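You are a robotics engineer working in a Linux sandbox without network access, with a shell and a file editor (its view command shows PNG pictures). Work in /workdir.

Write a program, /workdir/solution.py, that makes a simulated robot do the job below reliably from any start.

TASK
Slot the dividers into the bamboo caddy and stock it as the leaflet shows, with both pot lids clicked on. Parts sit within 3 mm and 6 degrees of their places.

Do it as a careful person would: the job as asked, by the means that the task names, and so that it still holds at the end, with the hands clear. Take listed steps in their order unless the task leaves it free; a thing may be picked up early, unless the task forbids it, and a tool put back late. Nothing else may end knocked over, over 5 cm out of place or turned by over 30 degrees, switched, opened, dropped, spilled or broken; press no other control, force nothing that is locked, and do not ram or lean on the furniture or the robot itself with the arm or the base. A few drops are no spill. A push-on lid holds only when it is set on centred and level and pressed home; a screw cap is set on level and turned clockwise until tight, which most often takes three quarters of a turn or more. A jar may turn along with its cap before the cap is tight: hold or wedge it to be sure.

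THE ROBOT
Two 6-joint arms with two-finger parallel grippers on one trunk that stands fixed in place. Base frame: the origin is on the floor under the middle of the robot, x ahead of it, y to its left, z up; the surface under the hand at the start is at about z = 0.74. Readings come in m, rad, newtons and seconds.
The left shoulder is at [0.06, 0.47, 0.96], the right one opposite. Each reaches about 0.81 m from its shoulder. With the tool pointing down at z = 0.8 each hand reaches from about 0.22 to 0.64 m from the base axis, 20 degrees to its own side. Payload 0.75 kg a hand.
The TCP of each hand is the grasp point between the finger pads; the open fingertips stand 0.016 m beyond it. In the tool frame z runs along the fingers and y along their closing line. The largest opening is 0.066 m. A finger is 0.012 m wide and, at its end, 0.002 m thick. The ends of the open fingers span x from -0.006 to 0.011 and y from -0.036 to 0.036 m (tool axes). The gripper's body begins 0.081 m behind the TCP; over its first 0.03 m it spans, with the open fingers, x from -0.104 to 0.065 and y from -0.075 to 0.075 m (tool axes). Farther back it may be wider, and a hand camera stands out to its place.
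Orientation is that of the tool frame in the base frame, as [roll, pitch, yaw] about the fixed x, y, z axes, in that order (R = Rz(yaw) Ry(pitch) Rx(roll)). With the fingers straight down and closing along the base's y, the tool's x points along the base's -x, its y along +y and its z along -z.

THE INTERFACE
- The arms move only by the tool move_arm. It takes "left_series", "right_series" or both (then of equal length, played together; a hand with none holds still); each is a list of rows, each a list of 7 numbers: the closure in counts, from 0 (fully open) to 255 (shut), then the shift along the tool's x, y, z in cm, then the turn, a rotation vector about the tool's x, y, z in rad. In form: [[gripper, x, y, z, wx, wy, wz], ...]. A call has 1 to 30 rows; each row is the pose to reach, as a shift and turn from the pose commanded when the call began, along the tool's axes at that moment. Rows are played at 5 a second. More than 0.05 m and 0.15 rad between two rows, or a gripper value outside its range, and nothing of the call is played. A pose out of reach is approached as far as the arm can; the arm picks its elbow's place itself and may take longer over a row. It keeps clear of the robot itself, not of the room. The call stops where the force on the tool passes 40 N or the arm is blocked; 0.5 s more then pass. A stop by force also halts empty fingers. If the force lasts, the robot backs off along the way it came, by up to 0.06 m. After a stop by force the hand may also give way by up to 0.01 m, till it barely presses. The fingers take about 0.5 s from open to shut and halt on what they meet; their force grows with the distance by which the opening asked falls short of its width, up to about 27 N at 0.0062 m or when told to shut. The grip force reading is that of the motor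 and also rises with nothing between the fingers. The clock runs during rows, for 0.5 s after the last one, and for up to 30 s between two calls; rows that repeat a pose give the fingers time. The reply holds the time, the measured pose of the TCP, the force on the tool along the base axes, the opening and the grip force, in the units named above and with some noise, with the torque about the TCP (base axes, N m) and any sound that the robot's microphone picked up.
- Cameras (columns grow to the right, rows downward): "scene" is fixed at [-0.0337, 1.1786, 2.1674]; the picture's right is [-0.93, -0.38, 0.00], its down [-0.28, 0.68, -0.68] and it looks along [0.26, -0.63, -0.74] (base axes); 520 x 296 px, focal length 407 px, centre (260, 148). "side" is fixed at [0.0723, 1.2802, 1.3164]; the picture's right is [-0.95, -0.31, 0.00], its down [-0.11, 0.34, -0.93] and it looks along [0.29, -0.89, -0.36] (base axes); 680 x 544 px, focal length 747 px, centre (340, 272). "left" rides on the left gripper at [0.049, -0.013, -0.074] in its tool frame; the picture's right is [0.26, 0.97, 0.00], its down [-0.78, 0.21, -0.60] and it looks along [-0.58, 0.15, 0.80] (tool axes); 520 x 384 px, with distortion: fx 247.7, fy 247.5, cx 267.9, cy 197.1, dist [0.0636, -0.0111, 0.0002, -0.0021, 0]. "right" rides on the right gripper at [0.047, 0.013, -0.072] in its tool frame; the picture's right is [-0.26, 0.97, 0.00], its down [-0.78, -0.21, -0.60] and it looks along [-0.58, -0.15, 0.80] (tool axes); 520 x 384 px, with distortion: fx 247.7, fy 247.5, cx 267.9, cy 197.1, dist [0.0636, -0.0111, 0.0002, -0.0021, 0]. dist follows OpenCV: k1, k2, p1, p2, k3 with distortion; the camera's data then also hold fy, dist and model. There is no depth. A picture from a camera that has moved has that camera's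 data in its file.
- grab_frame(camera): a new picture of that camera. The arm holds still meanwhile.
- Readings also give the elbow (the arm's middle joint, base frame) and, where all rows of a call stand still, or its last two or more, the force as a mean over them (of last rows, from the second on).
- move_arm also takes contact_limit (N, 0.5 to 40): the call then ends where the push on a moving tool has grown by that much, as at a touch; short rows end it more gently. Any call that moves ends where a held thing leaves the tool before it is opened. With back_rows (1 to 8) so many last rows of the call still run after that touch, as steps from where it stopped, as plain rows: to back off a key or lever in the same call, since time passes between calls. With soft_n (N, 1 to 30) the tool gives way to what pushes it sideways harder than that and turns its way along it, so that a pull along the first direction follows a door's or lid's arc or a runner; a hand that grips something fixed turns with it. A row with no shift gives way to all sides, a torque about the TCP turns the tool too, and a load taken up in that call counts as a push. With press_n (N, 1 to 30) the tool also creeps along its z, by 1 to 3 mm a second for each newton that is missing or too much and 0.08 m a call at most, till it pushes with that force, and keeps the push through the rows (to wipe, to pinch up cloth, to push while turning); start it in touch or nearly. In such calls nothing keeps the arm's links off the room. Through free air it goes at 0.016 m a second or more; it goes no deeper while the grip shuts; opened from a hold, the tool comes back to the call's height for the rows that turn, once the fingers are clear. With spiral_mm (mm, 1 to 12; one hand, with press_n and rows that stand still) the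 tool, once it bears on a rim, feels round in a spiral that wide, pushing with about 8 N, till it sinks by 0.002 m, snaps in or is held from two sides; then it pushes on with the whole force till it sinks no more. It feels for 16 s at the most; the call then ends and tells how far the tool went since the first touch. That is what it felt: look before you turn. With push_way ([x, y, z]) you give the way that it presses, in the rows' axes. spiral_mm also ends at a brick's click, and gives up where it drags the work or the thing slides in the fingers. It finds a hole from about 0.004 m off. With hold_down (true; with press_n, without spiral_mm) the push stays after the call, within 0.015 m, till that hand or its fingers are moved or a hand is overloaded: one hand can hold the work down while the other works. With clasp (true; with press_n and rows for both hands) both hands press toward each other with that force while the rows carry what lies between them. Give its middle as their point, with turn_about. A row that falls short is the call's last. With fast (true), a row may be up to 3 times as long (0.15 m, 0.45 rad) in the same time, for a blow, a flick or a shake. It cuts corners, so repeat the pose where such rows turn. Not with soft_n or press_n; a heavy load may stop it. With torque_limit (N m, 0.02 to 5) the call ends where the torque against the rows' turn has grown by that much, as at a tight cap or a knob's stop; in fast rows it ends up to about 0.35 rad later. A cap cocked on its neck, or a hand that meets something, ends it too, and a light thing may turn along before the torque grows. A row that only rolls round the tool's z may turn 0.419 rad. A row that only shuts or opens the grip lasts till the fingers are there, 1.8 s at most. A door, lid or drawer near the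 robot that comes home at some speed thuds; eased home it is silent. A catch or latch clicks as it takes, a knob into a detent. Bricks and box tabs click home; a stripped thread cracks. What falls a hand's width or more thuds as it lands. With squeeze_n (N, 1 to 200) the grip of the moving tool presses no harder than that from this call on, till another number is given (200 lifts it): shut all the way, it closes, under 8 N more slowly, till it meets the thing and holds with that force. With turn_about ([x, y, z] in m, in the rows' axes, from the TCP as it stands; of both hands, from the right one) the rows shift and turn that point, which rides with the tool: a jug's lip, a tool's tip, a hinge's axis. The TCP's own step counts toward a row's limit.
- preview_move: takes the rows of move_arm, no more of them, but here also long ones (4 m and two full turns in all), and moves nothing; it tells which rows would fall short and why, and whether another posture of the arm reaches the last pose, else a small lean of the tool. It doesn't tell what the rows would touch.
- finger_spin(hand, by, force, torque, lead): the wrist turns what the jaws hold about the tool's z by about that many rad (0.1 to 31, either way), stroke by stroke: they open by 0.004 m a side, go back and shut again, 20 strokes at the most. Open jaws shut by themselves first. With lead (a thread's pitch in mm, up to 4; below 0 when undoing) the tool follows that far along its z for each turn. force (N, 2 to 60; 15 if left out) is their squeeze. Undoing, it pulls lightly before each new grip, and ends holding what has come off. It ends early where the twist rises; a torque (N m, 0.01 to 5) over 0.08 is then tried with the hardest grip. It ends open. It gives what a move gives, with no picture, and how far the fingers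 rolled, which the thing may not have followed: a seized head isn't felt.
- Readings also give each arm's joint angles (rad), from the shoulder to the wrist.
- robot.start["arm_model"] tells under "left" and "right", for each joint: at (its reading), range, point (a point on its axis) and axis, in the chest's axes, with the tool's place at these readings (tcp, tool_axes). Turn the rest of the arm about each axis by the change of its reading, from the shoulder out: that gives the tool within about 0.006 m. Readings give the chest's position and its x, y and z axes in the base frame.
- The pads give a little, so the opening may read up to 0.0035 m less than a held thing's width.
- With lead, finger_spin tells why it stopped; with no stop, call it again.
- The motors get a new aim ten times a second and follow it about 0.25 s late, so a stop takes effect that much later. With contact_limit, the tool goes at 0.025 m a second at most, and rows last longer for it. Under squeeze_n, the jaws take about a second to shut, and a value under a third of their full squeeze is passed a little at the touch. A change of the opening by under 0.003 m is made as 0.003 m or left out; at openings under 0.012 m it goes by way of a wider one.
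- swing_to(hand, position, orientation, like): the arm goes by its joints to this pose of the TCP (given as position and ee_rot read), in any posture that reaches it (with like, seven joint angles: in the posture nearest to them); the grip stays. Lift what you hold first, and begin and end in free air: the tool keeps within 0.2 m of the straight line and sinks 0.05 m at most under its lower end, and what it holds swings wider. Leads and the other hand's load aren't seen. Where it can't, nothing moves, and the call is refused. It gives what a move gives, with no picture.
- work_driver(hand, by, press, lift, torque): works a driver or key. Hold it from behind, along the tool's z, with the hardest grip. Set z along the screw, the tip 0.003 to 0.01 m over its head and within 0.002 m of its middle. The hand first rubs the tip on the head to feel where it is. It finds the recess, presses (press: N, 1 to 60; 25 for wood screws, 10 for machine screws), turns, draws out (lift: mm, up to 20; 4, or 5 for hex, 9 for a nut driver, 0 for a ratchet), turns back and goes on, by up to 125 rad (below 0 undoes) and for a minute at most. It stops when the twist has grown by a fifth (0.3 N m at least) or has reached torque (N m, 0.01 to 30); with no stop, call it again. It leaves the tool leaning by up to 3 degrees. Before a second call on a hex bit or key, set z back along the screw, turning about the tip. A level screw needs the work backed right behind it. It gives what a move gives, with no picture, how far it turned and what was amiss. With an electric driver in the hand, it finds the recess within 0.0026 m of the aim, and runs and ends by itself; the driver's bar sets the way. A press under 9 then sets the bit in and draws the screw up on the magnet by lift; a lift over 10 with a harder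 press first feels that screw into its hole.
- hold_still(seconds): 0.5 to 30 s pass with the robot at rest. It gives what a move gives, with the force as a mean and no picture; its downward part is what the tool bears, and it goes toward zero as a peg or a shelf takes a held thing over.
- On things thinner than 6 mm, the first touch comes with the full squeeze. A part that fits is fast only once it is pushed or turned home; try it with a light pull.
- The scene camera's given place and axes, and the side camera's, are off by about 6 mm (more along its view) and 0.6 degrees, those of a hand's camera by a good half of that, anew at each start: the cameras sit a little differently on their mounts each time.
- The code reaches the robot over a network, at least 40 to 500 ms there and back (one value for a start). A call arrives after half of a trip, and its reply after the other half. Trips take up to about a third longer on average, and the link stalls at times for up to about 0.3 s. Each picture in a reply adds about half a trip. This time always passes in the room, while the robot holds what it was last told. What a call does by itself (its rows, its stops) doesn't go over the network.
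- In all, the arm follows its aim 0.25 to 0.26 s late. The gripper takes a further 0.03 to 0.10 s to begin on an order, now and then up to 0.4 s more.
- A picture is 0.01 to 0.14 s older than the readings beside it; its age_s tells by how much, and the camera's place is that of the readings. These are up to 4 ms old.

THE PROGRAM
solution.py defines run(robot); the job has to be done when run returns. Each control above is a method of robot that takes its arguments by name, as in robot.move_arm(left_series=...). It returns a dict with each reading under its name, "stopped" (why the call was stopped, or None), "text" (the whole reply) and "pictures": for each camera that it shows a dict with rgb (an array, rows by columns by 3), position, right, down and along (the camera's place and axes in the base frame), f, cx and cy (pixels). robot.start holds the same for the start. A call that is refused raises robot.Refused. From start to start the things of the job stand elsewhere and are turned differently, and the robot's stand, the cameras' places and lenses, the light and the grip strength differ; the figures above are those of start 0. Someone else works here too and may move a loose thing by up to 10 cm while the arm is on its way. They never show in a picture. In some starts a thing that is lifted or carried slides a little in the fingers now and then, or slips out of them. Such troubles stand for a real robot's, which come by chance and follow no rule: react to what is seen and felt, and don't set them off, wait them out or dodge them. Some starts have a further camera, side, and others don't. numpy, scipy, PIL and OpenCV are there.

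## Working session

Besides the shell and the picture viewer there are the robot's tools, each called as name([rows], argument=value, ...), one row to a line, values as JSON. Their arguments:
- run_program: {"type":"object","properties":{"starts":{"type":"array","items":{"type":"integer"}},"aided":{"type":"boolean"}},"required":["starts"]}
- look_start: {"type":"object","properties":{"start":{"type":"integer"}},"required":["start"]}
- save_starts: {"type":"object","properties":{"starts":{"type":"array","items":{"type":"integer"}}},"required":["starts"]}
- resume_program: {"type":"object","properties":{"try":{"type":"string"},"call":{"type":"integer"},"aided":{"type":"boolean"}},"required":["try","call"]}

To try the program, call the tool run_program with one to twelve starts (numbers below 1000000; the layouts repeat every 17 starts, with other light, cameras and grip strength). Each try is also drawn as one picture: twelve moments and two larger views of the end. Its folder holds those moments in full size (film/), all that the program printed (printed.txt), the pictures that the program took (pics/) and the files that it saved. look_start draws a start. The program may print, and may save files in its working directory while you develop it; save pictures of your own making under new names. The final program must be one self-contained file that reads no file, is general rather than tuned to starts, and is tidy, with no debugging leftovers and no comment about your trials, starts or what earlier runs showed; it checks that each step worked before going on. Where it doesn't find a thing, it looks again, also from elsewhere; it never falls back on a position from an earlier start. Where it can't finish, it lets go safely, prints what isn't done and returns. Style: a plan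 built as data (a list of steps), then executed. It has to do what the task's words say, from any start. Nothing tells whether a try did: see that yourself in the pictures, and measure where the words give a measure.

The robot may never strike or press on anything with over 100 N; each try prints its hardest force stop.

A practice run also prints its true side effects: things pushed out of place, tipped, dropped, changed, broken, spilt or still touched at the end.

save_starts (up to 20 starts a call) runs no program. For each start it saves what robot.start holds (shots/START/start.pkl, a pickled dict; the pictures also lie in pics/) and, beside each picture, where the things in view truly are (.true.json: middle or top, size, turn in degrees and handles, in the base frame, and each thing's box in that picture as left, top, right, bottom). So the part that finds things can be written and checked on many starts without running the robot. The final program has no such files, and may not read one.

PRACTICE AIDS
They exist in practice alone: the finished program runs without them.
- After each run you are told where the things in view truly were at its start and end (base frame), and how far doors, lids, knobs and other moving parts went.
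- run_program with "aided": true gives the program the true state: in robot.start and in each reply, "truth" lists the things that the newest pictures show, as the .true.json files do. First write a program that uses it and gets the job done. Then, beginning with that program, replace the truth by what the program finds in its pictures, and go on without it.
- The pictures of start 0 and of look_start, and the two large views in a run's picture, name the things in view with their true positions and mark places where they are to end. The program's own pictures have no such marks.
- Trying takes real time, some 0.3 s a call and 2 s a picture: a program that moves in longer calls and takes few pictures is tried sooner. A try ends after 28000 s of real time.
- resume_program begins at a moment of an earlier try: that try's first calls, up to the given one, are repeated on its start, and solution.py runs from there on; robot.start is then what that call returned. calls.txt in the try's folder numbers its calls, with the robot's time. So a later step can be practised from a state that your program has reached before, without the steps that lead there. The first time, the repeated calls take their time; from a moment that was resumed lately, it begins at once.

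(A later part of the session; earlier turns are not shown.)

View /workdir/runs/031_start2047/film.png

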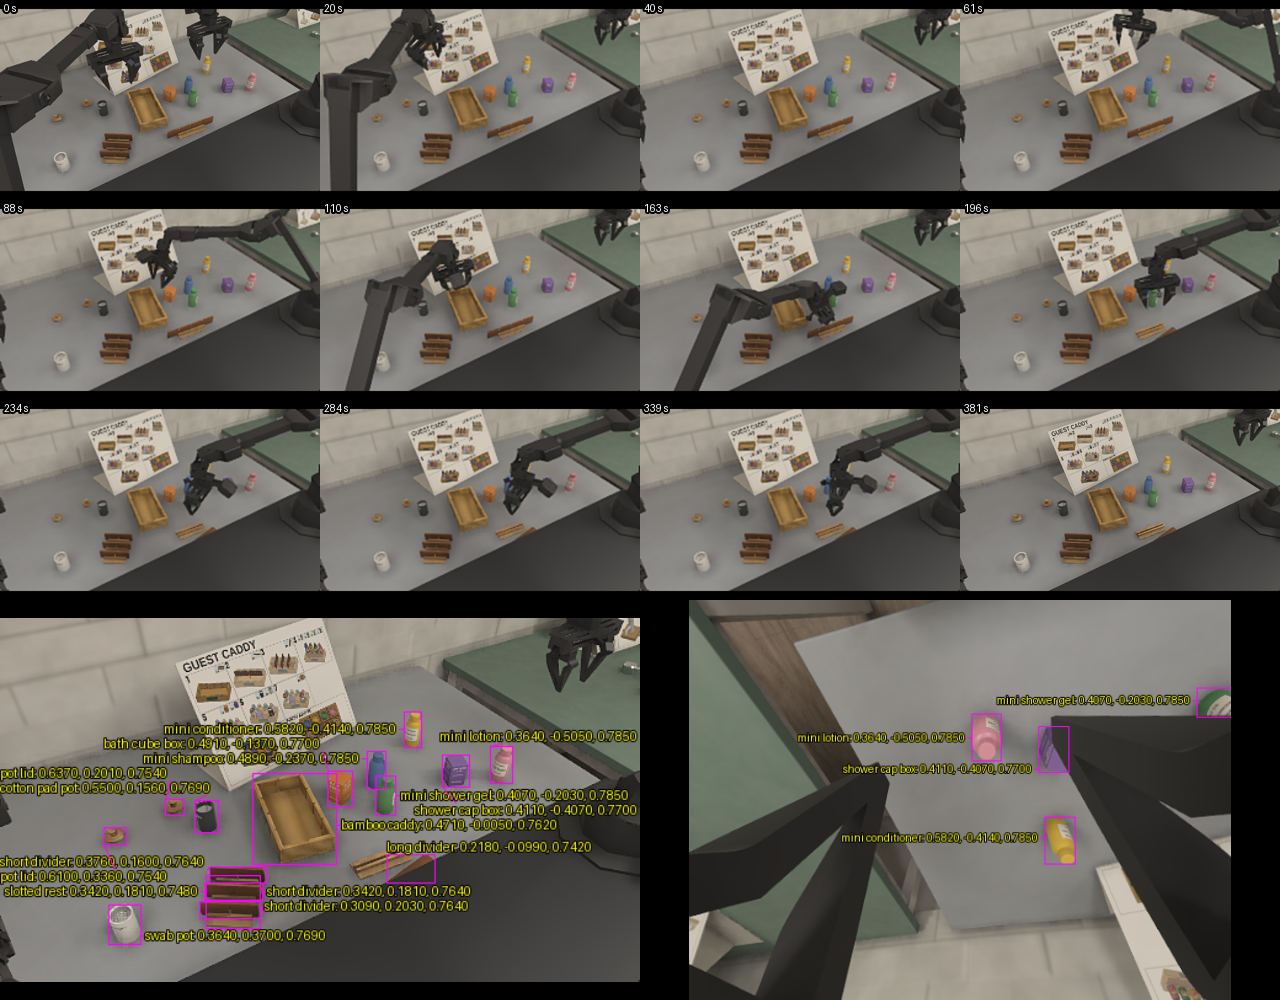

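```bash
cd /workdir && cat src/f_planning.py
```

```text
# ---------------------------------------------------------------- planning

@dataclass(frozen=True)
class Grip:
    """How a kind of thing is held; lengths are in mm."""
    width: float
    squeeze: float   # N
    headings: int    # how many ways round the fingers can take it
    depths: tuple    # of the fingertips under the thing's top, the best first
    body: tuple      # x, z, roll in degrees and width of the spots where it may be pinched once it has fallen
    offsets: tuple = (0,)  # of the fingertips from the thing's middle
    drops: tuple = (0,)    # how far it may slide down its compartment where the fingers have no room to follow
    skews: tuple = (0,)    # degrees by which the fingers may be off square, to fetch it nearer


WAIST = (0, 15, 0, 40), (0, 30, 0, 40)
GRIPS = {"divider": Grip(5, 200, 2, (13, 10), ((35, 18, 0, 5), (35, 18, 90, 36)), (-24, 24)),
         "bottle": Grip(23, 15, 24, (16.5,), ((0, 18, 0, 38), (0, 34, 0, 38), (0, 50, 0, 38))),
         "box": Grip(40, 7, 4, (13, 10, 7.5), WAIST, (0, -9, 9), (0, 9, 18), (0, -14, 14, -28, 28)),
         "pot": Grip(40, 12, 24, (14, 10), WAIST, drops=(0, 9, 18)),
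         "lid": Grip(16, 200, 24, (13.5,), ((0, 10.5, 0, 41),)),
         "closed pot": Grip(16, 200, 24, (13.5,), WAIST)}
TILTS = np.array([0, 12, 22, 30, 37, 44, 50, 56]) * DEG
FINGERTIP = np.array([(-6, 0, 16), (9, 0, 16)]) * MM
CAMERA_AXIS = np.array([-0.6, 0, 0.8])
FREE_VIEW = np.array([0, -0.35])  # the way from a camera to the middle of what the fingers leave free
LONGEST_REACH = 0.585  # from the shoulder to the wrist
RISE = 0.1
ROOMY = 0.04
DETOUR = 2
PICK_PLAY, RELEASE_PLAY = 10 * MM, 4 * MM
TOPPLED = 25 * DEG
MEETING = frame((0.36, 0, 1.0))
ATTITUDES = frame(turn=Rotation.random(2500, np.random.default_rng(0)).as_rotvec())
STAND_OFF, WITHDRAWN = 0.035, 0.1


def hand_points(opening):
    points = fingers(round(opening / MM)).skin(4 * MM)
    points = points[(points[:, Z] > -0.02) | (np.arange(len(points)) % 4 == 0)]
    return np.concatenate([points, HAND_BODY.skin(16 * MM)])


def obstacles(world, side):
    """What a hand has to keep clear of."""
    return [thing for thing in world.found() if thing.carrier != side] + world.blinds(side)


def shaft(world, side):
    """A hand at all the heights where the other one would meet it, as either goes straight up or down."""
    return [part for rise in np.linspace(-0.18, 0.18, 11)
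            for part in hand_parts(along(Z, rise) @ world.tool(side), world.openings[side])]


def clearance(world, poses, points, things):
    """For each pose of some points, how far they keep from the table and some things, up to ROOMY."""
    spots = place(poses, points)
    gaps = np.minimum(spots[..., Z].min(-1) - TABLE_Z, ROOMY)
    owners, spots = np.repeat(np.arange(len(poses)), len(points)), spots.reshape(-1, 3)
    for thing in things:
        pose = world.pose(thing)
        corners = place(pose, thing.shape.corners)
        near = np.flatnonzero(spots[:, Z] < corners[:, Z].max() + ROOMY)
        for axis in (X, Y):
            own = spots[near, axis]
            near = near[(own > corners[:, axis].min() - ROOMY) & (own < corners[:, axis].max() + ROOMY)]
        np.minimum.at(gaps, owners[near], thing.shape.distance(place(inverse(pose), spots[near])))
    return gaps


def strain(joints):
    """What a posture costs: more with a nearly straight elbow or wrist, endless beyond the joints' range."""
    straight = np.maximum((63, 32) - joints[..., [2, 4]] / DEG, 0) / (13, 17)
    return np.where(((joints > JOINT_LOW) & (joints < JOINT_HIGH)).all(-1), (straight ** 2).sum(-1), np.inf)


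def grasps(thing):
    """Tool poses in a thing's frame, by heading and manner, and what each manner costs. The fingers close level."""
    grip = GRIPS[thing.kind]
    heading, tilt, spin, depth, offset = combinations(turns_of(thing), TILTS, (0, np.pi),
                                                      np.array(grip.depths) * MM, np.array(grip.offsets) * MM)
    turn = tool_turn(0, tilt, spin)
    over_tip = -place(turn, FINGERTIP)[..., Z].min(-1)
    holds = (about(Z, heading) @ along(X, offset - (over_tip - depth / 2) * np.tan(tilt))
             @ along(Z, thing.shape.height - depth + over_tip) @ turn)
    cost = (tilt / (35 * DEG)) ** 2 + (depth.max() - depth) / (5 * MM) + np.abs(offset) / (30 * MM)
    return holds.reshape(grip.headings, -1, 4, 4), cost.reshape(grip.headings, -1)


def pinches(thing):
    """Tool poses in a thing's frame that take its body from any side, its widths there, and what each costs."""
    body = np.array(GRIPS[thing.kind].body) * (MM, MM, DEG, MM)
    spins = (0,) if thing.kind in ROUND else (0, np.pi)
    spot, heading, swing, spin, depth = combinations(range(len(body)), turns_of(thing), np.arange(24) * 15 * DEG,
                                                     spins, np.array([4, 8, 12]) * MM)
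    x, z, roll, width = body[spot].T
    holds = (about(Z, heading) @ along(X, x) @ along(Z, z) @ about(X, roll) @ about(Y, swing) @ about(Z, spin)
             @ frame(-FINGERTIP.mean(0)) @ along(Z, depth))
    off_centre = np.abs(z - 0.4 * thing.shape.height) / (20 * MM)
    return holds, width, np.abs(depth - 8 * MM) / (10 * MM) + off_centre + np.maximum(-holds[:, Z, Z], 0)


def width_across(thing, hold):
    """How wide a thing's top is between the fingers, for a tool pose in its frame."""
    return GRIPS[thing.kind].width * MM * (1 if thing.kind in ROUND else np.abs(hold[:2, Y]).sum())


def squared_up(thing, hold, opening):
    """A tool pose in a thing's frame, as it is once the pads have centred it and, by the opening, lie flat on it."""
    skewed = thing.kind == "box" and opening > (GRIPS["box"].width + 1.5) * MM
    closing = unit(hold[:3, Y] * (1, 1, 0)) if skewed or thing.kind in ROUND else unit(np.round(0.75 * hold[:3, Y]))
    spot = hold[:3, 3]
    centred = spot - closing * (closing @ (spot - thing.shape.middle))
    return frame(centred, np.cross(hold[:3, Y], closing)) @ frame(-spot) @ hold


def lead_in(world, thing, grasp, height, back=0.0):
    """The tool on its way to a grasp: from above, square to the closing line, or over the top of a thing in a hand."""
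    pose = world.pose(thing)
    up, closing = pose[:3, Z] if thing.carrier in SIDES else np.eye(3)[Z], (pose @ grasp)[:3, Y]
    return frame(height * unit(up - closing * (closing @ up))) @ pose @ grasp @ along(Z, -back)


def neighbours(world, side, thing):
    """What stands round a thing that a hand takes or puts down."""
    return [other for other in world.found() + world.blinds(side)[:1] if other not in [thing] + world.riders(thing)]


def effort(world, side, tools, opening, thing):
    """What it costs a hand to come straight down to each of some poses, and its joints there."""
    joints = world.joints_for(side, tools)
    above = world.joints_for(side, along(Z, RISE) @ tools)
    cost = (strain(joints) + strain(above)) / 2
    cost[np.abs(above - joints).max(-1) > 1] = np.inf
    possible = np.isfinite(cost)
    gap = clearance(world, tools[possible], hand_points(opening), neighbours(world, side, thing)) / MM
    cost[possible] += np.where(gap > 0, (np.maximum(7 - gap, 0) / 3.5) ** 2 + (20 - np.minimum(gap, 20)) / 40, np.inf)
    return cost, joints


def leaving(world, side, tools, thing):
    """What it costs a hand to let go of a thing at each of some poses, its joints there, and the drop."""
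    grip = GRIPS[thing.kind]
    drops = np.array(grip.drops) * MM
    costs, joints = effort(world, side, along(Z, drops) @ tools[..., None, :, :], grip.width * MM + RELEASE_PLAY, thing)
    costs += drops / (7 * MM)
    return costs.min(-1), joints[..., 0, :], drops[costs.argmin(-1)]


def picks(world, thing, pose):
    """For each hand, the cost and the joints of each grasp of a thing that stands at a pose."""
    holds, awkward = grasps(thing)
    ways = {side: effort(world, side, pose @ holds, GRIPS[thing.kind].width * MM + PICK_PLAY, thing) for side in SIDES}
    return {side: (cost + awkward / 2, joints) for side, (cost, joints) in ways.items()}


def puts(world, thing, pose):
    """For each hand, the cost and the joints of each grasp with which it may leave a thing at a pose."""
    holds, awkward = grasps(thing)
    ways = {side: leaving(world, side, pose @ holds, thing) for side in SIDES}
    return {side: (cost + awkward / 2, joints) for side, (cost, joints, _) in ways.items()}


def cheapest(ways):
    return min(cost.min() for cost, _ in ways.values())


@dataclass
class Transfer:
    """One pick and place: the thing ends at its target, turned about its own axis by turn."""
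    cost: float
    side: str = None
    grasp: np.ndarray = None
    turn: float = 0.0
    stopover: tuple = None   # carrier and pose in it, where the thing can't go straight to its place


def turns_of(thing):
    return np.arange(GRIPS[thing.kind].headings) * 2 * np.pi / GRIPS[thing.kind].headings


def transfer(thing, picking, putting):
    """The best pair of a pick and a put, with any turn at the target that the thing's symmetry allows."""
    holds, best = grasps(thing)[0], Transfer(np.inf)
    for side, (k, turn) in itertools.product(SIDES, enumerate(turns_of(thing))):
        (first, start), (last, end) = picking[side], (np.roll(part, -k, 0) for part in putting[side])
        lean = lean_of(forward(side, (start + end) / 2) @ inverse(holds))
        cost = (first + last + 0.1 * np.abs(end - start).max(-1)
                + np.where(lean < TOPPLED, (lean / (20 * DEG)) ** 2, np.inf))
        pick = np.unravel_index(cost.argmin(), cost.shape)
        if cost[pick] < best.cost:
            best = Transfer(cost[pick], side, holds[pick], turn)
    return best


def free_slots(world, divider):
    """Places for a divider in the other rest's empty slots, midway or shifted along them, as rest and pose in it."""
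    others = [other for other in world.found() if other is not divider]
    for rest in (other for other in others if other.kind == "rest" and other is not divider.carrier):
        rows = (0,) if rest.shape is LONG_REST else (-REST_PITCH, 0, REST_PITCH)
        for share, y in itertools.product((0, -0.5, 0.5), rows):
            slot = frame((share * rest.shape.high[X], y * MM, REST_FLOOR * MM))
            if clearance(world, (along(Z, 6 * MM) @ world.place_on(rest, slot))[None], divider.shape.points,
                         [other for other in others if other is not rest])[0] > 10 * MM:
                yield rest, slot


def stopovers(world, thing):
    """Free places to put a thing down on its way, as carrier and pose in it: slots of the rests, or the table."""
    if thing.kind == "divider":
        return list(free_slots(world, thing))
    x, y = combinations(np.arange(0.24, 0.6, 0.01), np.arange(-0.45, 0.45, 0.01))
    on_top = (np.column_stack([x, y, np.ones(len(x))]) @ world.table.T).max(1) < -0.02
    x, y = x[on_top], y[on_top]
    spots = np.column_stack([x, y, np.full(len(x), TABLE_Z + 8 * MM)])
    room = np.min([other.shape.distance(place(inverse(world.pose(other)), spots))
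                   for other in world.found() if other is not thing], 0)
    far = np.hypot(x - SHOULDER[X], np.abs(y) + SHOULDER[Y]) - 2 * np.minimum(room, 0.06) + (room < 0.034)
    places = []
    while len(places) < 8 and far.min(initial=1) < 1:
        best = far.argmin()
        places.append(best)
        far += length(spots - spots[best]) < 0.05
    yaws = (0, 30, 60) if thing.kind == "box" else (0,)
    return [(None, on_table(x[i], y[i], yaw * DEG)) for i in places for yaw in yaws]


def plan_transfer(world, thing, target):
    """The first pick and place of the best way to a target; None if there is none."""
    skews = {skew: picks(world, thing, world.pose(thing) @ about(Z, skew))
             for skew in np.array(GRIPS[thing.kind].skews) * DEG}
    skew = min(skews, key=lambda skew: cheapest(skews[skew]) + (2 * DETOUR + abs(skew) / (14 * DEG) if skew else 0))
    picking, putting = skews[skew], puts(world, thing, target)
    best = Transfer(np.inf) if skew else transfer(thing, picking, putting)
    for stopover in stopovers(world, thing):
        if best.cost <= DETOUR + 1.5 * (cheapest(picking) + cheapest(putting)) + 0.5:
            break
        pose = world.place_on(*stopover)
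        onward = DETOUR + transfer(thing, picks(world, thing, pose), putting).cost
        if onward < best.cost:
            way = transfer(thing, picking, puts(world, thing, pose))
            way.cost, way.stopover = way.cost + onward, stopover
            best = min(best, way, key=lambda way: way.cost)
    if not np.isfinite(best.cost):
        return None
    best.grasp, best.turn = about(Z, skew) @ best.grasp, best.turn - skew
    return best


def meeting_cost(side, tools):
    """What some poses cost a hand that meets the other one: it keeps to its own side, and its camera looks down."""
    wrist = (tools[..., :3, 3] - HAND * tools[..., :3, Z]) * (1, SIDES[side], 1)
    near, far = (backward(side, tools @ along(Z, -back)) for back in (0, WITHDRAWN))
    possible = (wrist > (0.17, 0.06, 0.97)).all(-1) & (wrist[..., X] < 0.45) & (np.abs(near - far).max(-1) < 0.7)
    return np.where(possible, strain(near) + strain(far) + 2 + 2 * tools[..., Z, :3] @ CAMERA_AXIS, np.inf)


def onward_costs(world, side, thing, target):
    """For each grasp, what it costs a hand to leave a thing at its target or at a stop on the way."""
    holds, awkward = grasps(thing)
    poses = [target] + [world.place_on(*stopover) for stopover in stopovers(world, thing)[:6]]
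    return awkward + np.min([leaving(world, side, pose @ holds, thing)[0].min(0) + DETOUR * (pose is not target)
                             for pose in poses], 0)


def plan_handover(world, giver, thing, hold, width, onward):
    """What it costs to pass a thing to the other hand, the pose to offer it in, and that hand's grasp."""
    holds, cost = grasps(thing)[0].reshape(-1, 4, 4), onward.ravel()
    apart = np.isfinite(cost) & (holds[:, :3, Z] @ hold[:3, Z] < 0.25)
    holds, cost = holds[apart], cost[apart]
    body, tips = hand_parts(MEETING @ hold, width + PICK_PLAY)
    points, bulk = hand_points(GRIPS[thing.kind].width * MM + PICK_PLAY), HAND_BODY.skin(16 * MM)
    for own, theirs, least in ((points, tips, 2 * MM), (points, body, 10 * MM), (bulk, tips, 10 * MM)):
        gap = np.min([clearance(world, MEETING @ along(Z, up) @ holds, own, [theirs]) for up in (0, STAND_OFF)], 0)
        cost = cost + np.where(gap > least, 3 * least / np.maximum(gap, least), np.inf)
    offers = MEETING @ ATTITUDES @ frame(-thing.shape.middle)
    giving = meeting_cost(giver, offers @ hold)
    offer, grasp = combinations(np.argsort(giving)[:500], np.argsort(cost)[:120])
    total = giving[offer] + cost[grasp] + meeting_cost(OTHER[giver], offers[offer] @ holds[grasp])
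    best = total.argmin()
    return total[best], offers[offer[best]], holds[grasp[best]]


def plan_rescue(world, thing, target):
    """The hand, the pinch and its width with which a fallen thing is best taken to be passed on; or None."""
    holds, widths, awkward = pinches(thing)
    tools = along(Z, 4 * MM) @ world.pose(thing) @ holds   # the fingertips may touch the table
    slant = np.pi - lean_of(tools)
    awkward = awkward + np.where(slant < 60 * DEG, (slant / (45 * DEG)) ** 2 + (tools[:, Z, Y] / 0.35) ** 2, np.inf)
    best, least = None, np.inf
    for side in SIDES:
        cost, onward = awkward.copy(), onward_costs(world, OTHER[side], thing, target)
        for width in set(widths):
            own = np.isfinite(cost) & (widths == width)
            cost[own] += effort(world, side, tools[own], width + PICK_PLAY, thing)[0]
        for i in np.argsort(cost)[[0, 1, 3, 7, 15, 31]]:
            if cost[i] + onward.min() < least:
                total = cost[i] + plan_handover(world, side, thing, holds[i], widths[i], onward)[0]
                if total < least:
                    best, least = (side, holds[i], widths[i]), total
    return best


def release_cost(world, thing, poses):
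    """What it costs to put a thing down at each of some poses, held as it is, and the drops."""
    costs, joints, drops = leaving(world, thing.carrier, poses @ inverse(world.local(thing)), thing)
    return costs + np.abs(joints - world.joints[thing.carrier]).max(-1), drops


def release_opening(world, thing, least):
    """The opening that leaves the fingers as far from a held thing as from its neighbours."""
    side, openings = thing.carrier, least + np.arange(RELEASE_PLAY, 0.018, 2 * MM)
    gaps = [clearance(world, world.tool(side)[None], hand_points(opening), neighbours(world, side, thing))[0]
            for opening in openings]
    return openings[np.minimum(gaps, (openings - least) / 2).argmax()]


def plan_release(world, thing):
    """The easiest free place to stand a thing that is in a hand, as carrier and pose in it; or None."""
    places = [(carrier, spot @ about(Z, turn)) for carrier, spot in stopovers(world, thing) for turn in turns_of(thing)]
    if not places:
        return None
    costs, _ = release_cost(world, thing, np.array([world.place_on(*where) for where in places]))
    return places[costs.argmin()] if np.isfinite(costs.min()) else None


def lifted(side, tool, rises):
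    """Poses at some heights straight over a tool's, but drawn in where the arm would be stretched straight."""
    tools = along(Z, rises) @ tool
    wrist = tool[:3, 3] - HAND * tool[:3, Z] - shoulder_of(side)
    limit = np.sqrt(max(LONGEST_REACH, length(wrist) + 3 * MM) ** 2 - (wrist[Z] + rises) ** 2)
    tools[..., :2, 3] -= np.multiply.outer(np.maximum(length(wrist[:2]) - limit, 0), unit(wrist[:2]))
    return tools


def raised(world, side, joints, points, height):
    """Joints on the way up till some points that ride with the tool are above a height."""
    tool = world.tool(side, joints)
    rise = height - place(tool, points)[:, Z].min()
    if rise <= 0:
        return joints[None]
    return world.joints_for(side, lifted(side, tool, np.linspace(0, rise, 2 + int(rise / 0.02))[1:]))


def route(world, side, goal, points):
    """A path of joint angles that goes up, across and down, high enough to clear everything."""
    start, best = world.joints[side], (-np.inf, None)
    far = length(np.diff(world.tool(side, np.array([start, goal]))[:, :3, 3], axis=0)[0]) + 0.1 * length(goal - start)
    wary = far > 0.12 or len(world.found()) < len(world.things)
    for height in (0, 0.82, 0.86, 0.89, 0.92, 0.96, 1.0)[2 * int(wary):]:
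        up, down = (raised(world, side, end, points, height) for end in (start, goal))
        across = world.tool(side, np.linspace(up[-1], down[-1], 4 + int(far / 0.015)))
        gap = clearance(world, across, points, obstacles(world, side)).min()
        best = max(best, (gap, [*up, *down[::-1], goal]), key=lambda option: option[0])
        if gap > min(0.03, 0.008 + 0.1 * far):
            break
    return best[1]


def sight(world, spots, eyes, things):
    """For each of some eyes, the share of some spots that none of the things hides."""
    seen = np.ones((len(spots), len(eyes)), bool)
    for thing in things:
        back = inverse(world.pose(thing))
        for own, spot in zip(seen, place(back, spots)):
            own &= thing.shape.cast(spot, place(back, eyes) - spot)[0] > 1
    return seen.mean(0)


def viewpoint(world, arm, spots, distance, azimuth, pitch, lowest=0.0):
    """Joints from which an arm's camera sees some spots past its fingers, about from a given way; or None."""
    heading, tilt, spin, farther = combinations(np.arange(12) * 30 * DEG, np.array([0, 15, 30, 45]) * DEG,
                                                np.arange(24) * 15 * DEG, (1, 1.15, 1.3, 1.5))
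    tools = tool_turn(heading, tilt, spin)
    cameras = tools @ arm.mount
    rays = cameras[:, :3, :3] @ unit(np.append(FREE_VIEW, 1))
    eyes = spots.mean(0) - distance * farther[:, None] * rays
    tools[:, :3, 3] = eyes - cameras[:, :3, 3]
    joints = world.joints_for(arm.side, tools)
    wanted = np.array([np.sin(pitch) * np.cos(azimuth), np.sin(pitch) * np.sin(azimuth), -np.cos(pitch)])
    cost = (length(rays - wanted) + 0.7 * farther + 0.3 * tilt + 0.05 * np.abs(joints - arm.joints).max(1)
            + 0.05 * strain(joints))
    wrists_apart = SIDES[arm.side] * (tools - world.tool(OTHER[arm.side]))[:, Y] @ (0, 0, -HAND, 1)
    cost[(tools[:, X, 3] < 0.17) | (length((tools[:, :3, 3] - shoulder_of(arm.side))[:, :2]) < 0.17)
         | (wrists_apart < 0.2)] = np.inf
    things, points = obstacles(world, arm.side), hand_points(FULL_OPENING)
    possible = np.flatnonzero(np.isfinite(cost))
    ahead = (spots - eyes[:, None]) @ cameras[:, :3, :3]
    framed = (np.abs(ahead[..., :2] / ahead[..., Z:] - FREE_VIEW) < (0.85, 0.33)).all(-1)
    cost[possible] -= 2 * sight(world, spots, eyes[possible], things) + 2 * framed[possible].mean(1)
    for batch in np.array_split(np.argsort(cost)[:1200], 12):
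        hand = place(tools[batch], points)
        good = (np.isfinite(cost[batch]) & (hand[..., Z].min(1) > lowest)
                & (clearance(world, tools[batch], points, things) > 0.025))
        good[good] = clearance(world, tools[batch[good]], points, shaft(world, OTHER[arm.side])) > 0.022
        if not any(thing.kind == "leaflet" for thing in world.found()):
            good &= (hand[..., X] - 0.6 * (hand[..., Z] - TABLE_Z)).max(1) < 0.55
        if good.any():
            return joints[batch[good.argmax()]]
    return None
```

```bash
cd /workdir && python - <<'E'
import cv2,numpy as np
n=['080_left','084_left','099_right','102_right','107_right','110_right','117_right','122_right','126_right']
ims=[cv2.imread(f'runs/031_start2047/pics/{k}.png') for k in n]
for im,k in zip(ims,n): cv2.putText(im,k,(5,18),0,0.6,(0,255,255),1)
cv2.imwrite('pics/a.png',np.vstack([np.hstack(ims[i:i+3]) for i in (0,3,6)]))
E
cat src/b_shapes.py; cat src/e_arm.py
```

```text
# ------------------------------------------------------------------ shapes
# Sizes are in mm here. A shape's origin is the middle of its foot.

# Red, green and blue of a level face, as multiples of the grey table's.
COLOURS = {
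    "white": (1.43, 1.4, 1.34), "grey": (0.9, 0.87, 0.84), "black": (0.6, 0.6, 0.6), "hand": (0.3, 0.3, 0.3),
    "bamboo": (1.2, 0.94, 0.59), "beech": (1.11, 0.89, 0.65), "walnut": (0.84, 0.62, 0.46),
    "blue": (0.72, 0.89, 1.16), "yellow": (1.46, 1.23, 0.6), "green": (0.75, 1.05, 0.74), "pink": (1.46, 1.01, 1.09),
    "purple": (0.94, 0.75, 1.1), "orange": (1.48, 0.96, 0.55),
}
EDGE_STEP = 1.5 * MM


class Solid:
    """A convex body: its planes, and samples of its edges (point, step, both normals)."""

    def __init__(self, colour, corners):
        self.colour = np.array(COLOURS[colour], float)
        self.corners = np.array(corners, float) * MM
        hull = ConvexHull(self.corners)
        self.planes, face = np.unique(hull.equations.round(6) + 0.0, axis=0, return_inverse=True)
        face, samples = face.ravel(), []
        for one, corner in np.argwhere(face[:, None] < face[hull.neighbors]):
            start, end = self.corners[np.delete(hull.simplices[one], corner)]
            normals = self.planes[face[[one, hull.neighbors[one, corner]]], :3]
            count = max(1, round(length(end - start) / EDGE_STEP))
            step = (end - start) / count
            samples += [[start + (i + 0.5) * step, step, *normals] for i in range(count)]
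        self.edges = np.array(samples)
        self.triangles = self.corners[hull.simplices]


class Shape:
    """A rigid body made of convex solids; the seams between them don't count as edges."""

    def __init__(self, *solids):
        self.solids = solids
        edges = np.concatenate([solid.edges for solid in solids])
        for own, other in ((2, 3), (3, 2)):
            point, normal = edges[:, 0], edges[:, own]
            inward = unit(np.cross(normal, np.cross(normal, edges[:, other])))
            edges = edges[self.distance(point + 0.02 * MM * (normal + inward)) > 0]
        self.edges = edges
        self.corners = np.concatenate([solid.corners for solid in solids])
        self.low, self.high = self.corners.min(0), self.corners.max(0)
        self.middle, self.radius = (self.low + self.high) / 2, length(self.high - self.low) / 2
        self.height = self.high[Z]
        self.points = self.edges[::4, 0]

    def distance(self, points):
        """About how far points lie outside the shape; below zero inside."""
        return np.min([(points @ s.planes[:, :3].T + s.planes[:, 3]).max(-1) for s in self.solids], 0)

    @functools.lru_cache(maxsize=64)
    def skin(self, spacing):
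        """Points all over the surface, about so far apart."""
        points = [self.corners]
        for a, b, c in np.concatenate([solid.triangles for solid in self.solids]):
            u, v = combinations(*[np.linspace(0, 1, 2 + int(length(end - a) / spacing)) for end in (b, c)])
            points.append((a + np.outer(u, b - a) + np.outer(v, c - a))[u + v < 1.001])
        points = np.concatenate(points)
        return points[np.unique(np.round(1.3 * points / spacing), axis=0, return_index=True)[1]]

    def cast(self, origin, rays):
        """Depth, colour and normal of what each ray meets first."""
        depth, colour, normal = np.full(len(rays), np.inf), np.zeros(rays.shape), np.zeros(rays.shape)
        near = np.flatnonzero(length(np.cross(self.middle - origin, unit(rays))) < self.radius)
        for solid in self.solids:
            slope = rays[near] @ solid.planes[:, :3].T + 1e-12
            crossing = -(solid.planes[:, :3] @ origin + solid.planes[:, 3]) / slope
            entries = np.where(slope < 0, crossing, -np.inf)
            entry = entries.max(1)
            hit = (entry > 0) & (entry < np.where(slope > 0, crossing, np.inf).min(1)) & (entry < depth[near])
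            depth[near[hit]], colour[near[hit]] = entry[hit], solid.colour
            normal[near[hit]] = solid.planes[entries[hit].argmax(1), :3]
        return depth, colour, normal


def block(colour, xs, ys, zs):
    return Solid(colour, list(itertools.product(xs, ys, zs)))


def lathe(colour, *profile):
    """A round solid through the given (radius, height) pairs."""
    angles = np.arange(32) * 2 * np.pi / 32
    return Solid(colour, [(r * np.cos(a), r * np.sin(a), z) for r, z in profile for a in angles])


def board(*outline):
    """A piece of a divider from its outline of (x, z) pairs."""
    return Solid("walnut", [(x, y, z) for x, z in outline for y in (-2.5, 2.5)])


def lid_top(z):
    """The disc and the knob of a lid that lies on a rim at a height."""
    return (lathe("beech", (20.5, z + 1), (20.5, z + 5.5), (20, z + 6)),
            lathe("beech", (8, z + 6), (8, z + 20), (7, z + 21)))


def span(half):
    return -half, half


FLOOR = 8
PITCH = 51
CADDY = Shape(
    block("bamboo", span(108.5), span(57.5), (0, FLOOR)),
    *[block("bamboo", span(108.5), (52.5 * s, 57.5 * s), (0, 44)) for s in (-1, 1)],
    *[block("bamboo", (103.5 * s, 108.5 * s), span(57.5), (0, 44)) for s in (-1, 1)],
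    *[block("bamboo", (x0 * s, x1 * s), (48.5 * t, 52.5 * t), (0, 44))
      for x0, x1 in ((3.1, 47.9), (54.1, 103.5)) for s in (-1, 1) for t in (-1, 1)],
    *[block("bamboo", (99.5 * s, 103.5 * s), (3.1 * t, 52.5 * t), (0, 44)) for s in (-1, 1) for t in (-1, 1)])
LONG_DIVIDER = Shape(
    board((-100, 0), (100, 0), (102.5, 2.5), (102.5, 18), (-102.5, 18), (-102.5, 2.5)),
    *[board((3 * s, 0), (48 * s, 0), (48 * s, 34), (46 * s, 36), (5 * s, 36), (3 * s, 34)) for s in (-1, 1)],
    *[board((54 * s, 3), (102.5 * s, 3), (102.5 * s, 33.5), (100 * s, 36), (56 * s, 36), (54 * s, 34))
      for s in (-1, 1)])
SHORT_DIVIDER = Shape(
    board((-51.5, 18), (51.5, 18), (51.5, 33.5), (49, 36), (-49, 36), (-51.5, 33.5)),
    *[board((5 * s, 0), (49 * s, 0), (51.5 * s, 2.5), (51.5 * s, 18), (3 * s, 18), (3 * s, 2)) for s in (-1, 1)])
REST_FLOOR = 6
REST_PITCH = 40
LONG_REST = Shape(block("beech", span(60), span(22), (0, REST_FLOOR)),
                  *[block("beech", span(60), (3.2 * s, 9 * s), (0, 16)) for s in (-1, 1)])
SHORT_REST = Shape(block("beech", span(40), span(62), (0, REST_FLOOR)),
                   *[block("beech", span(40), (y + 3.2 * s, y + 9 * s), (0, 16))
                     for y in (-REST_PITCH, 0, REST_PITCH) for s in (-1, 1)])
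PLUG = 7
RIM = 58
LID = Shape(lathe("white", (15.5, 0), (16.5, PLUG + 1)), *lid_top(PLUG))
LEAFLET = Shape(Solid("white", [(x, y, z) for x in span(210) for y, z in ((-96, 0), (93, 265), (93, 0))]))
PLATFORM = Shape(block("hand", (-100, 177), span(650), (42, 97)))


def bottle(colour):
    return Shape(lathe(colour, (19, 0), (19, 64), (12, 73)), lathe(colour, (11.6, 73), (11.6, 90)))


def carton(colour):
    return Shape(block(colour, span(20), span(20), (0, 60)))


def pot(colour):
    return Shape(lathe(colour, (20, 0), (20, RIM)), lathe("grey", (17, RIM - 1), (17, RIM + 0.05)))


def closed_pot(colour):
    return Shape(lathe(colour, (20, 0), (20, RIM + 1)), *lid_top(RIM))


@functools.lru_cache(maxsize=64)
def fingers(opening_mm):
    """Both fingers in the tool frame."""
    wedge = [(-1.08, 0, 15.96), (8.76, 0, 15.96), (-1.08, 2, 15.96), (8.76, 2, 15.96),
             (24.23, 6.03, -40), (-20.44, 5.17, -40), (20.28, 25.82, -40), (-20.44, 25.82, -40)]
    knuckle = [(x * s, y, z) for x, z in ((25.5, -39), (30.5, -46), (31.5, -62)) for y in (4, 26) for s in (-1, 1)]
    return Shape(*[Solid("hand", [(x, (y + opening_mm / 2) * s, z) for x, y, z in part])
                   for part in (wedge, knuckle) for s in (-1, 1)])


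HAND_BODY = Shape(block("hand", span(33), span(75), (-130, -62)), block("hand", (33, 65), span(28), (-115, -66)),
                  block("hand", (-104, -55), span(24), (-135, -86)), block("hand", span(40), span(35), (-235, -130)))


# -------------------------------------------------------------------- arms

STIFFNESS = np.array([43, 265, 227, 10.4, 37.5, 10.4])  # N m for each rad
DROOP = np.array([0, 0.3, 0.45, 0, 0, 0]) * DEG
FRICTION = np.array([0.15, 0.2, 0.48, 0.19, 0.22, 0.15]) * DEG
LOAD_FRICTION = np.array([0, 2.15, 0, 0, 0, 0]) * DEG   # for each metre of reach
LANDING = np.array([0.07, 0.07, 0.15, 0.17, 0.17, 0.17]) * DEG  # the scatter of where a joint comes to rest
LEARNING = np.array([0.35, 0.6, 0.35, 0.3, 0.3, 0.3])
SMALLEST_MOVE = 0.015 * DEG
JOINT_CHOICES = np.array(list(itertools.product((0, 1), repeat=6)))[1:]
LIFTING_JOINT = 1
ROUGHLY = spread(1, 1.5, 1, 1)
FULL_OPENING = 66 * MM
PRESS_STEP = 3  # N


class Trouble(Exception):
    """Something went wrong that calls for another look and another try."""


def jacobian(side, joints, held):
    """How a frame that rides with the tool shifts and turns with each joint, in its own axes."""
    poses = forward(side, joints + 1e-4 * np.eye(7, 6)) @ held
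    return step_of(inverse(poses[6]) @ poses[:6]).T / 1e-4


def sparing_move(slopes, offset):
    """A move that makes up for an offset of the joints. A joint at rest stays put, so few joints land best."""
    moves = -np.linalg.pinv(slopes * JOINT_CHOICES[:, None]) @ slopes @ offset * JOINT_CHOICES
    left_over = length((offset + moves) @ slopes.T)
    return moves[(6 * left_over ** 2 + JOINT_CHOICES @ length(slopes.T * LANDING[:, None]) ** 2).argmin()]


def densified(side, path, shift, turn):
    """A path of joint angles after its first point, in steps that move the tool so far at most."""
    rows = []
    for start, end in zip(path, path[1:]):
        tools = forward(side, np.linspace(start, end, 9))
        steps = step_of(inverse(tools[:-1]) @ tools[1:])
        count = 8 * max(length(steps[:, :3]).max() / shift, length(steps[:, 3:]).max() / turn)
        rows += list(np.linspace(start, end, int(count) + 2)[1:])
    return np.array(rows)


class Arm:
    """One arm. It aims past its joints' droop and friction, and learns both as it moves."""

    def __init__(self, robot, side, world):
        self.robot, self.side, self.world = robot, side, world
        self.counts, self.way, self.learnt, self.biases = 0, np.zeros(6), np.zeros((2, 6)), [np.zeros(6)]
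        self.snaps, self.view = 0, None
        self.read(robot.start)
        self.mount = inverse(self.reading) @ camera_pose(robot.start["pictures"][side])
        self.aim, self.anchored = self.joints - self.lag(self.joints, self.way), False

    def read(self, reply):
        turn = Rotation.from_euler("xyz", reply[f"{self.side}_ee_rot"]).as_rotvec()
        self.reading = frame(reply[f"{self.side}_position"], turn)
        tool = self.reading @ nudge(np.median(self.biases, 0))
        self.joints = self.world.joints[self.side] = backward(self.side, tool)
        self.opening = self.world.openings[self.side] = reply[f"{self.side}_gripper_width"]
        self.lift = reply[f"{self.side}_contact_force"][Z]

    def call(self, control, **arguments):
        """Use one of the robot's controls, and listen for a snap."""
        try:
            reply = getattr(self.robot, control)(**arguments)
        except self.robot.Refused as refusal:
            raise Trouble(f"the {self.side} arm refused: {refusal}") from refusal
        self.snaps += "snap" in reply["text"] or "click" in reply["text"]
        return reply

    def picture(self):
        """A new view. The camera's place in it is the finest reading of the hand, so the others are matched to it."""
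        picture = self.call("grab_frame", camera=self.side)["pictures"][self.side]
        self.view = View(self.side, picture, self.mount, self.opening, self.world.blinds(self.side))
        self.biases.append(step_of(inverse(self.reading) @ forward(self.side, self.view.joints)))
        self.joints = self.world.joints[self.side] = self.view.joints
        return self.view

    def anchor(self):
        """Rows count from the last aim; in free air this makes sure of what that aim is, unless it is refused."""
        tool = forward(self.side, self.aim)
        with contextlib.suppress(Trouble):
            self.read(self.call("swing_to", hand=self.side, position=tool[:3, 3].tolist(),
                                orientation=Rotation.from_matrix(tool[:3, :3]).as_euler("xyz").tolist(),
                                like=np.insert(self.aim, 2, 0).tolist()))
            self.anchored = True

    def lag(self, joints, way):
        """How far the joints rest from their aim, having last turned one way or the other."""
        loaded = LOAD_FRICTION * length((forward(self.side, joints)[:3, 3] - shoulder_of(self.side))[:2])
        return DROOP + loaded - way * (FRICTION + loaded) + np.where(way > 0, *self.learnt)

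    def play(self, aims, **options):
        """Send aims for the joints as rows, and wait for the arm to rest."""
        aims = [*densified(self.side, [self.aim, *aims], 0.046, 0.14), aims[-1], aims[-1]]
        while aims:
            part, aims = aims[:20], aims[20:]
            steps = step_of(inverse(forward(self.side, self.aim)) @ forward(self.side, np.array(part)))
            rows = [[self.counts, *row] for row in (steps * np.repeat([100, 1], 3)).tolist()]
            reply = self.call("move_arm", **{f"{self.side}_series": rows}, **options)
            self.read(reply)
            self.aim = part[-1]
            if reply["stopped"]:
                self.aim, self.way, self.anchored = self.joints, np.zeros(6), False
                raise Trouble(f"the {self.side} arm was stopped: {reply['stopped']}")

    def follow(self, path, pace, learn=True):
        """Move the joints through a path, by about pace metres a row; a joint with no way to go is left alone."""
        aims, reached, aim, moved = [], self.joints, self.aim, np.zeros(6, bool)
        for joints in densified(self.side, [self.joints, *path], pace, 3 * pace):
            moving = np.abs(joints - reached) > SMALLEST_MOVE
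            self.way = np.where(moving, np.sign(joints - reached), self.way)
            aim = np.where(moving, joints - self.lag(joints, self.way), aim)
            reached, moved = np.where(moving, joints, reached), moved | moving
            aims.append(aim)
        self.play(aims)
        miss = np.clip(self.joints - reached, -DEG, DEG)
        self.learnt += learn * LEARNING * moved * miss * [self.way > 0, self.way < 0]

    def reach(self, pose, held, limits=ROUGHLY, pace=5 * MM, learn=True):
        """Take a frame that rides with the tool straight to a pose; limits tell what matters. Gives its miss."""
        here = self.world.tool(self.side) @ held
        step = step_of(inverse(here) @ pose)
        shares = np.linspace(0, 1, int(length(step[:3]) / 0.02) + 2)[1:, None]
        path = self.world.joints_for(self.side, here @ nudge(shares * step) @ inverse(held))
        move = sparing_move(jacobian(self.side, path[-1], held) / limits[:, None], self.joints - path[-1])
        self.follow(np.where(move != 0, path + shares * (self.joints + move - path[-1]), self.joints), pace, learn)
        return step_of(inverse(pose) @ self.world.tool(self.side) @ held)

    def trim(self, pose, held, limits, hover=0.0):
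        """Inch an upright frame that rides with the tool onto a pose, or to where a dip by hover takes it there."""
        exact = self.world.joints_for(self.side, pose @ inverse(held))
        slopes = jacobian(self.side, exact, held)
        if hover:
            exact[LIFTING_JOINT] += hover / slopes[Z, LIFTING_JOINT]
            swerve = slopes[:, LIFTING_JOINT] / slopes[Z, LIFTING_JOINT] * (np.arange(6) != Z)
            slopes -= np.outer(swerve, slopes[Z])
        slopes /= limits[:, None]
        for tries in range(14):
            if length(slopes @ (self.joints - exact)) < 1.1 + 0.05 * tries:
                return
            self.follow([self.joints + sparing_move(slopes, self.joints - exact)], 1.5 * MM)

    def dip(self, depth, held):
        """Lower an upright frame that rides with the tool, by the shoulder alone."""
        turn = -depth / jacobian(self.side, self.joints, held)[Z, LIFTING_JOINT]
        self.follow([self.joints + turn * np.eye(6)[LIFTING_JOINT]], 2 * MM, learn=False)

    def press(self, held, force):
        """Push an upright frame straight down, up to a force or till something snaps, and ease off again."""
        aim, joints, snaps = self.aim, self.joints, self.snaps
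        slopes = jacobian(self.side, joints, held)
        for _ in range(20):
            drift = slopes @ (self.joints - joints) * (np.arange(6) != Z)
            self.play([self.aim - PRESS_STEP * slopes[Z] / STIFFNESS - 0.5 * np.linalg.solve(slopes, drift)])
            if self.snaps > snaps or self.lift > force:
                break
        self.play([aim])

    def set_fingers(self, opening, squeeze=200):
        self.counts = int(round(255 * np.clip(1 - opening / FULL_OPENING, 0, 1)))
        self.play([self.aim] * 3, squeeze_n=squeeze)
```

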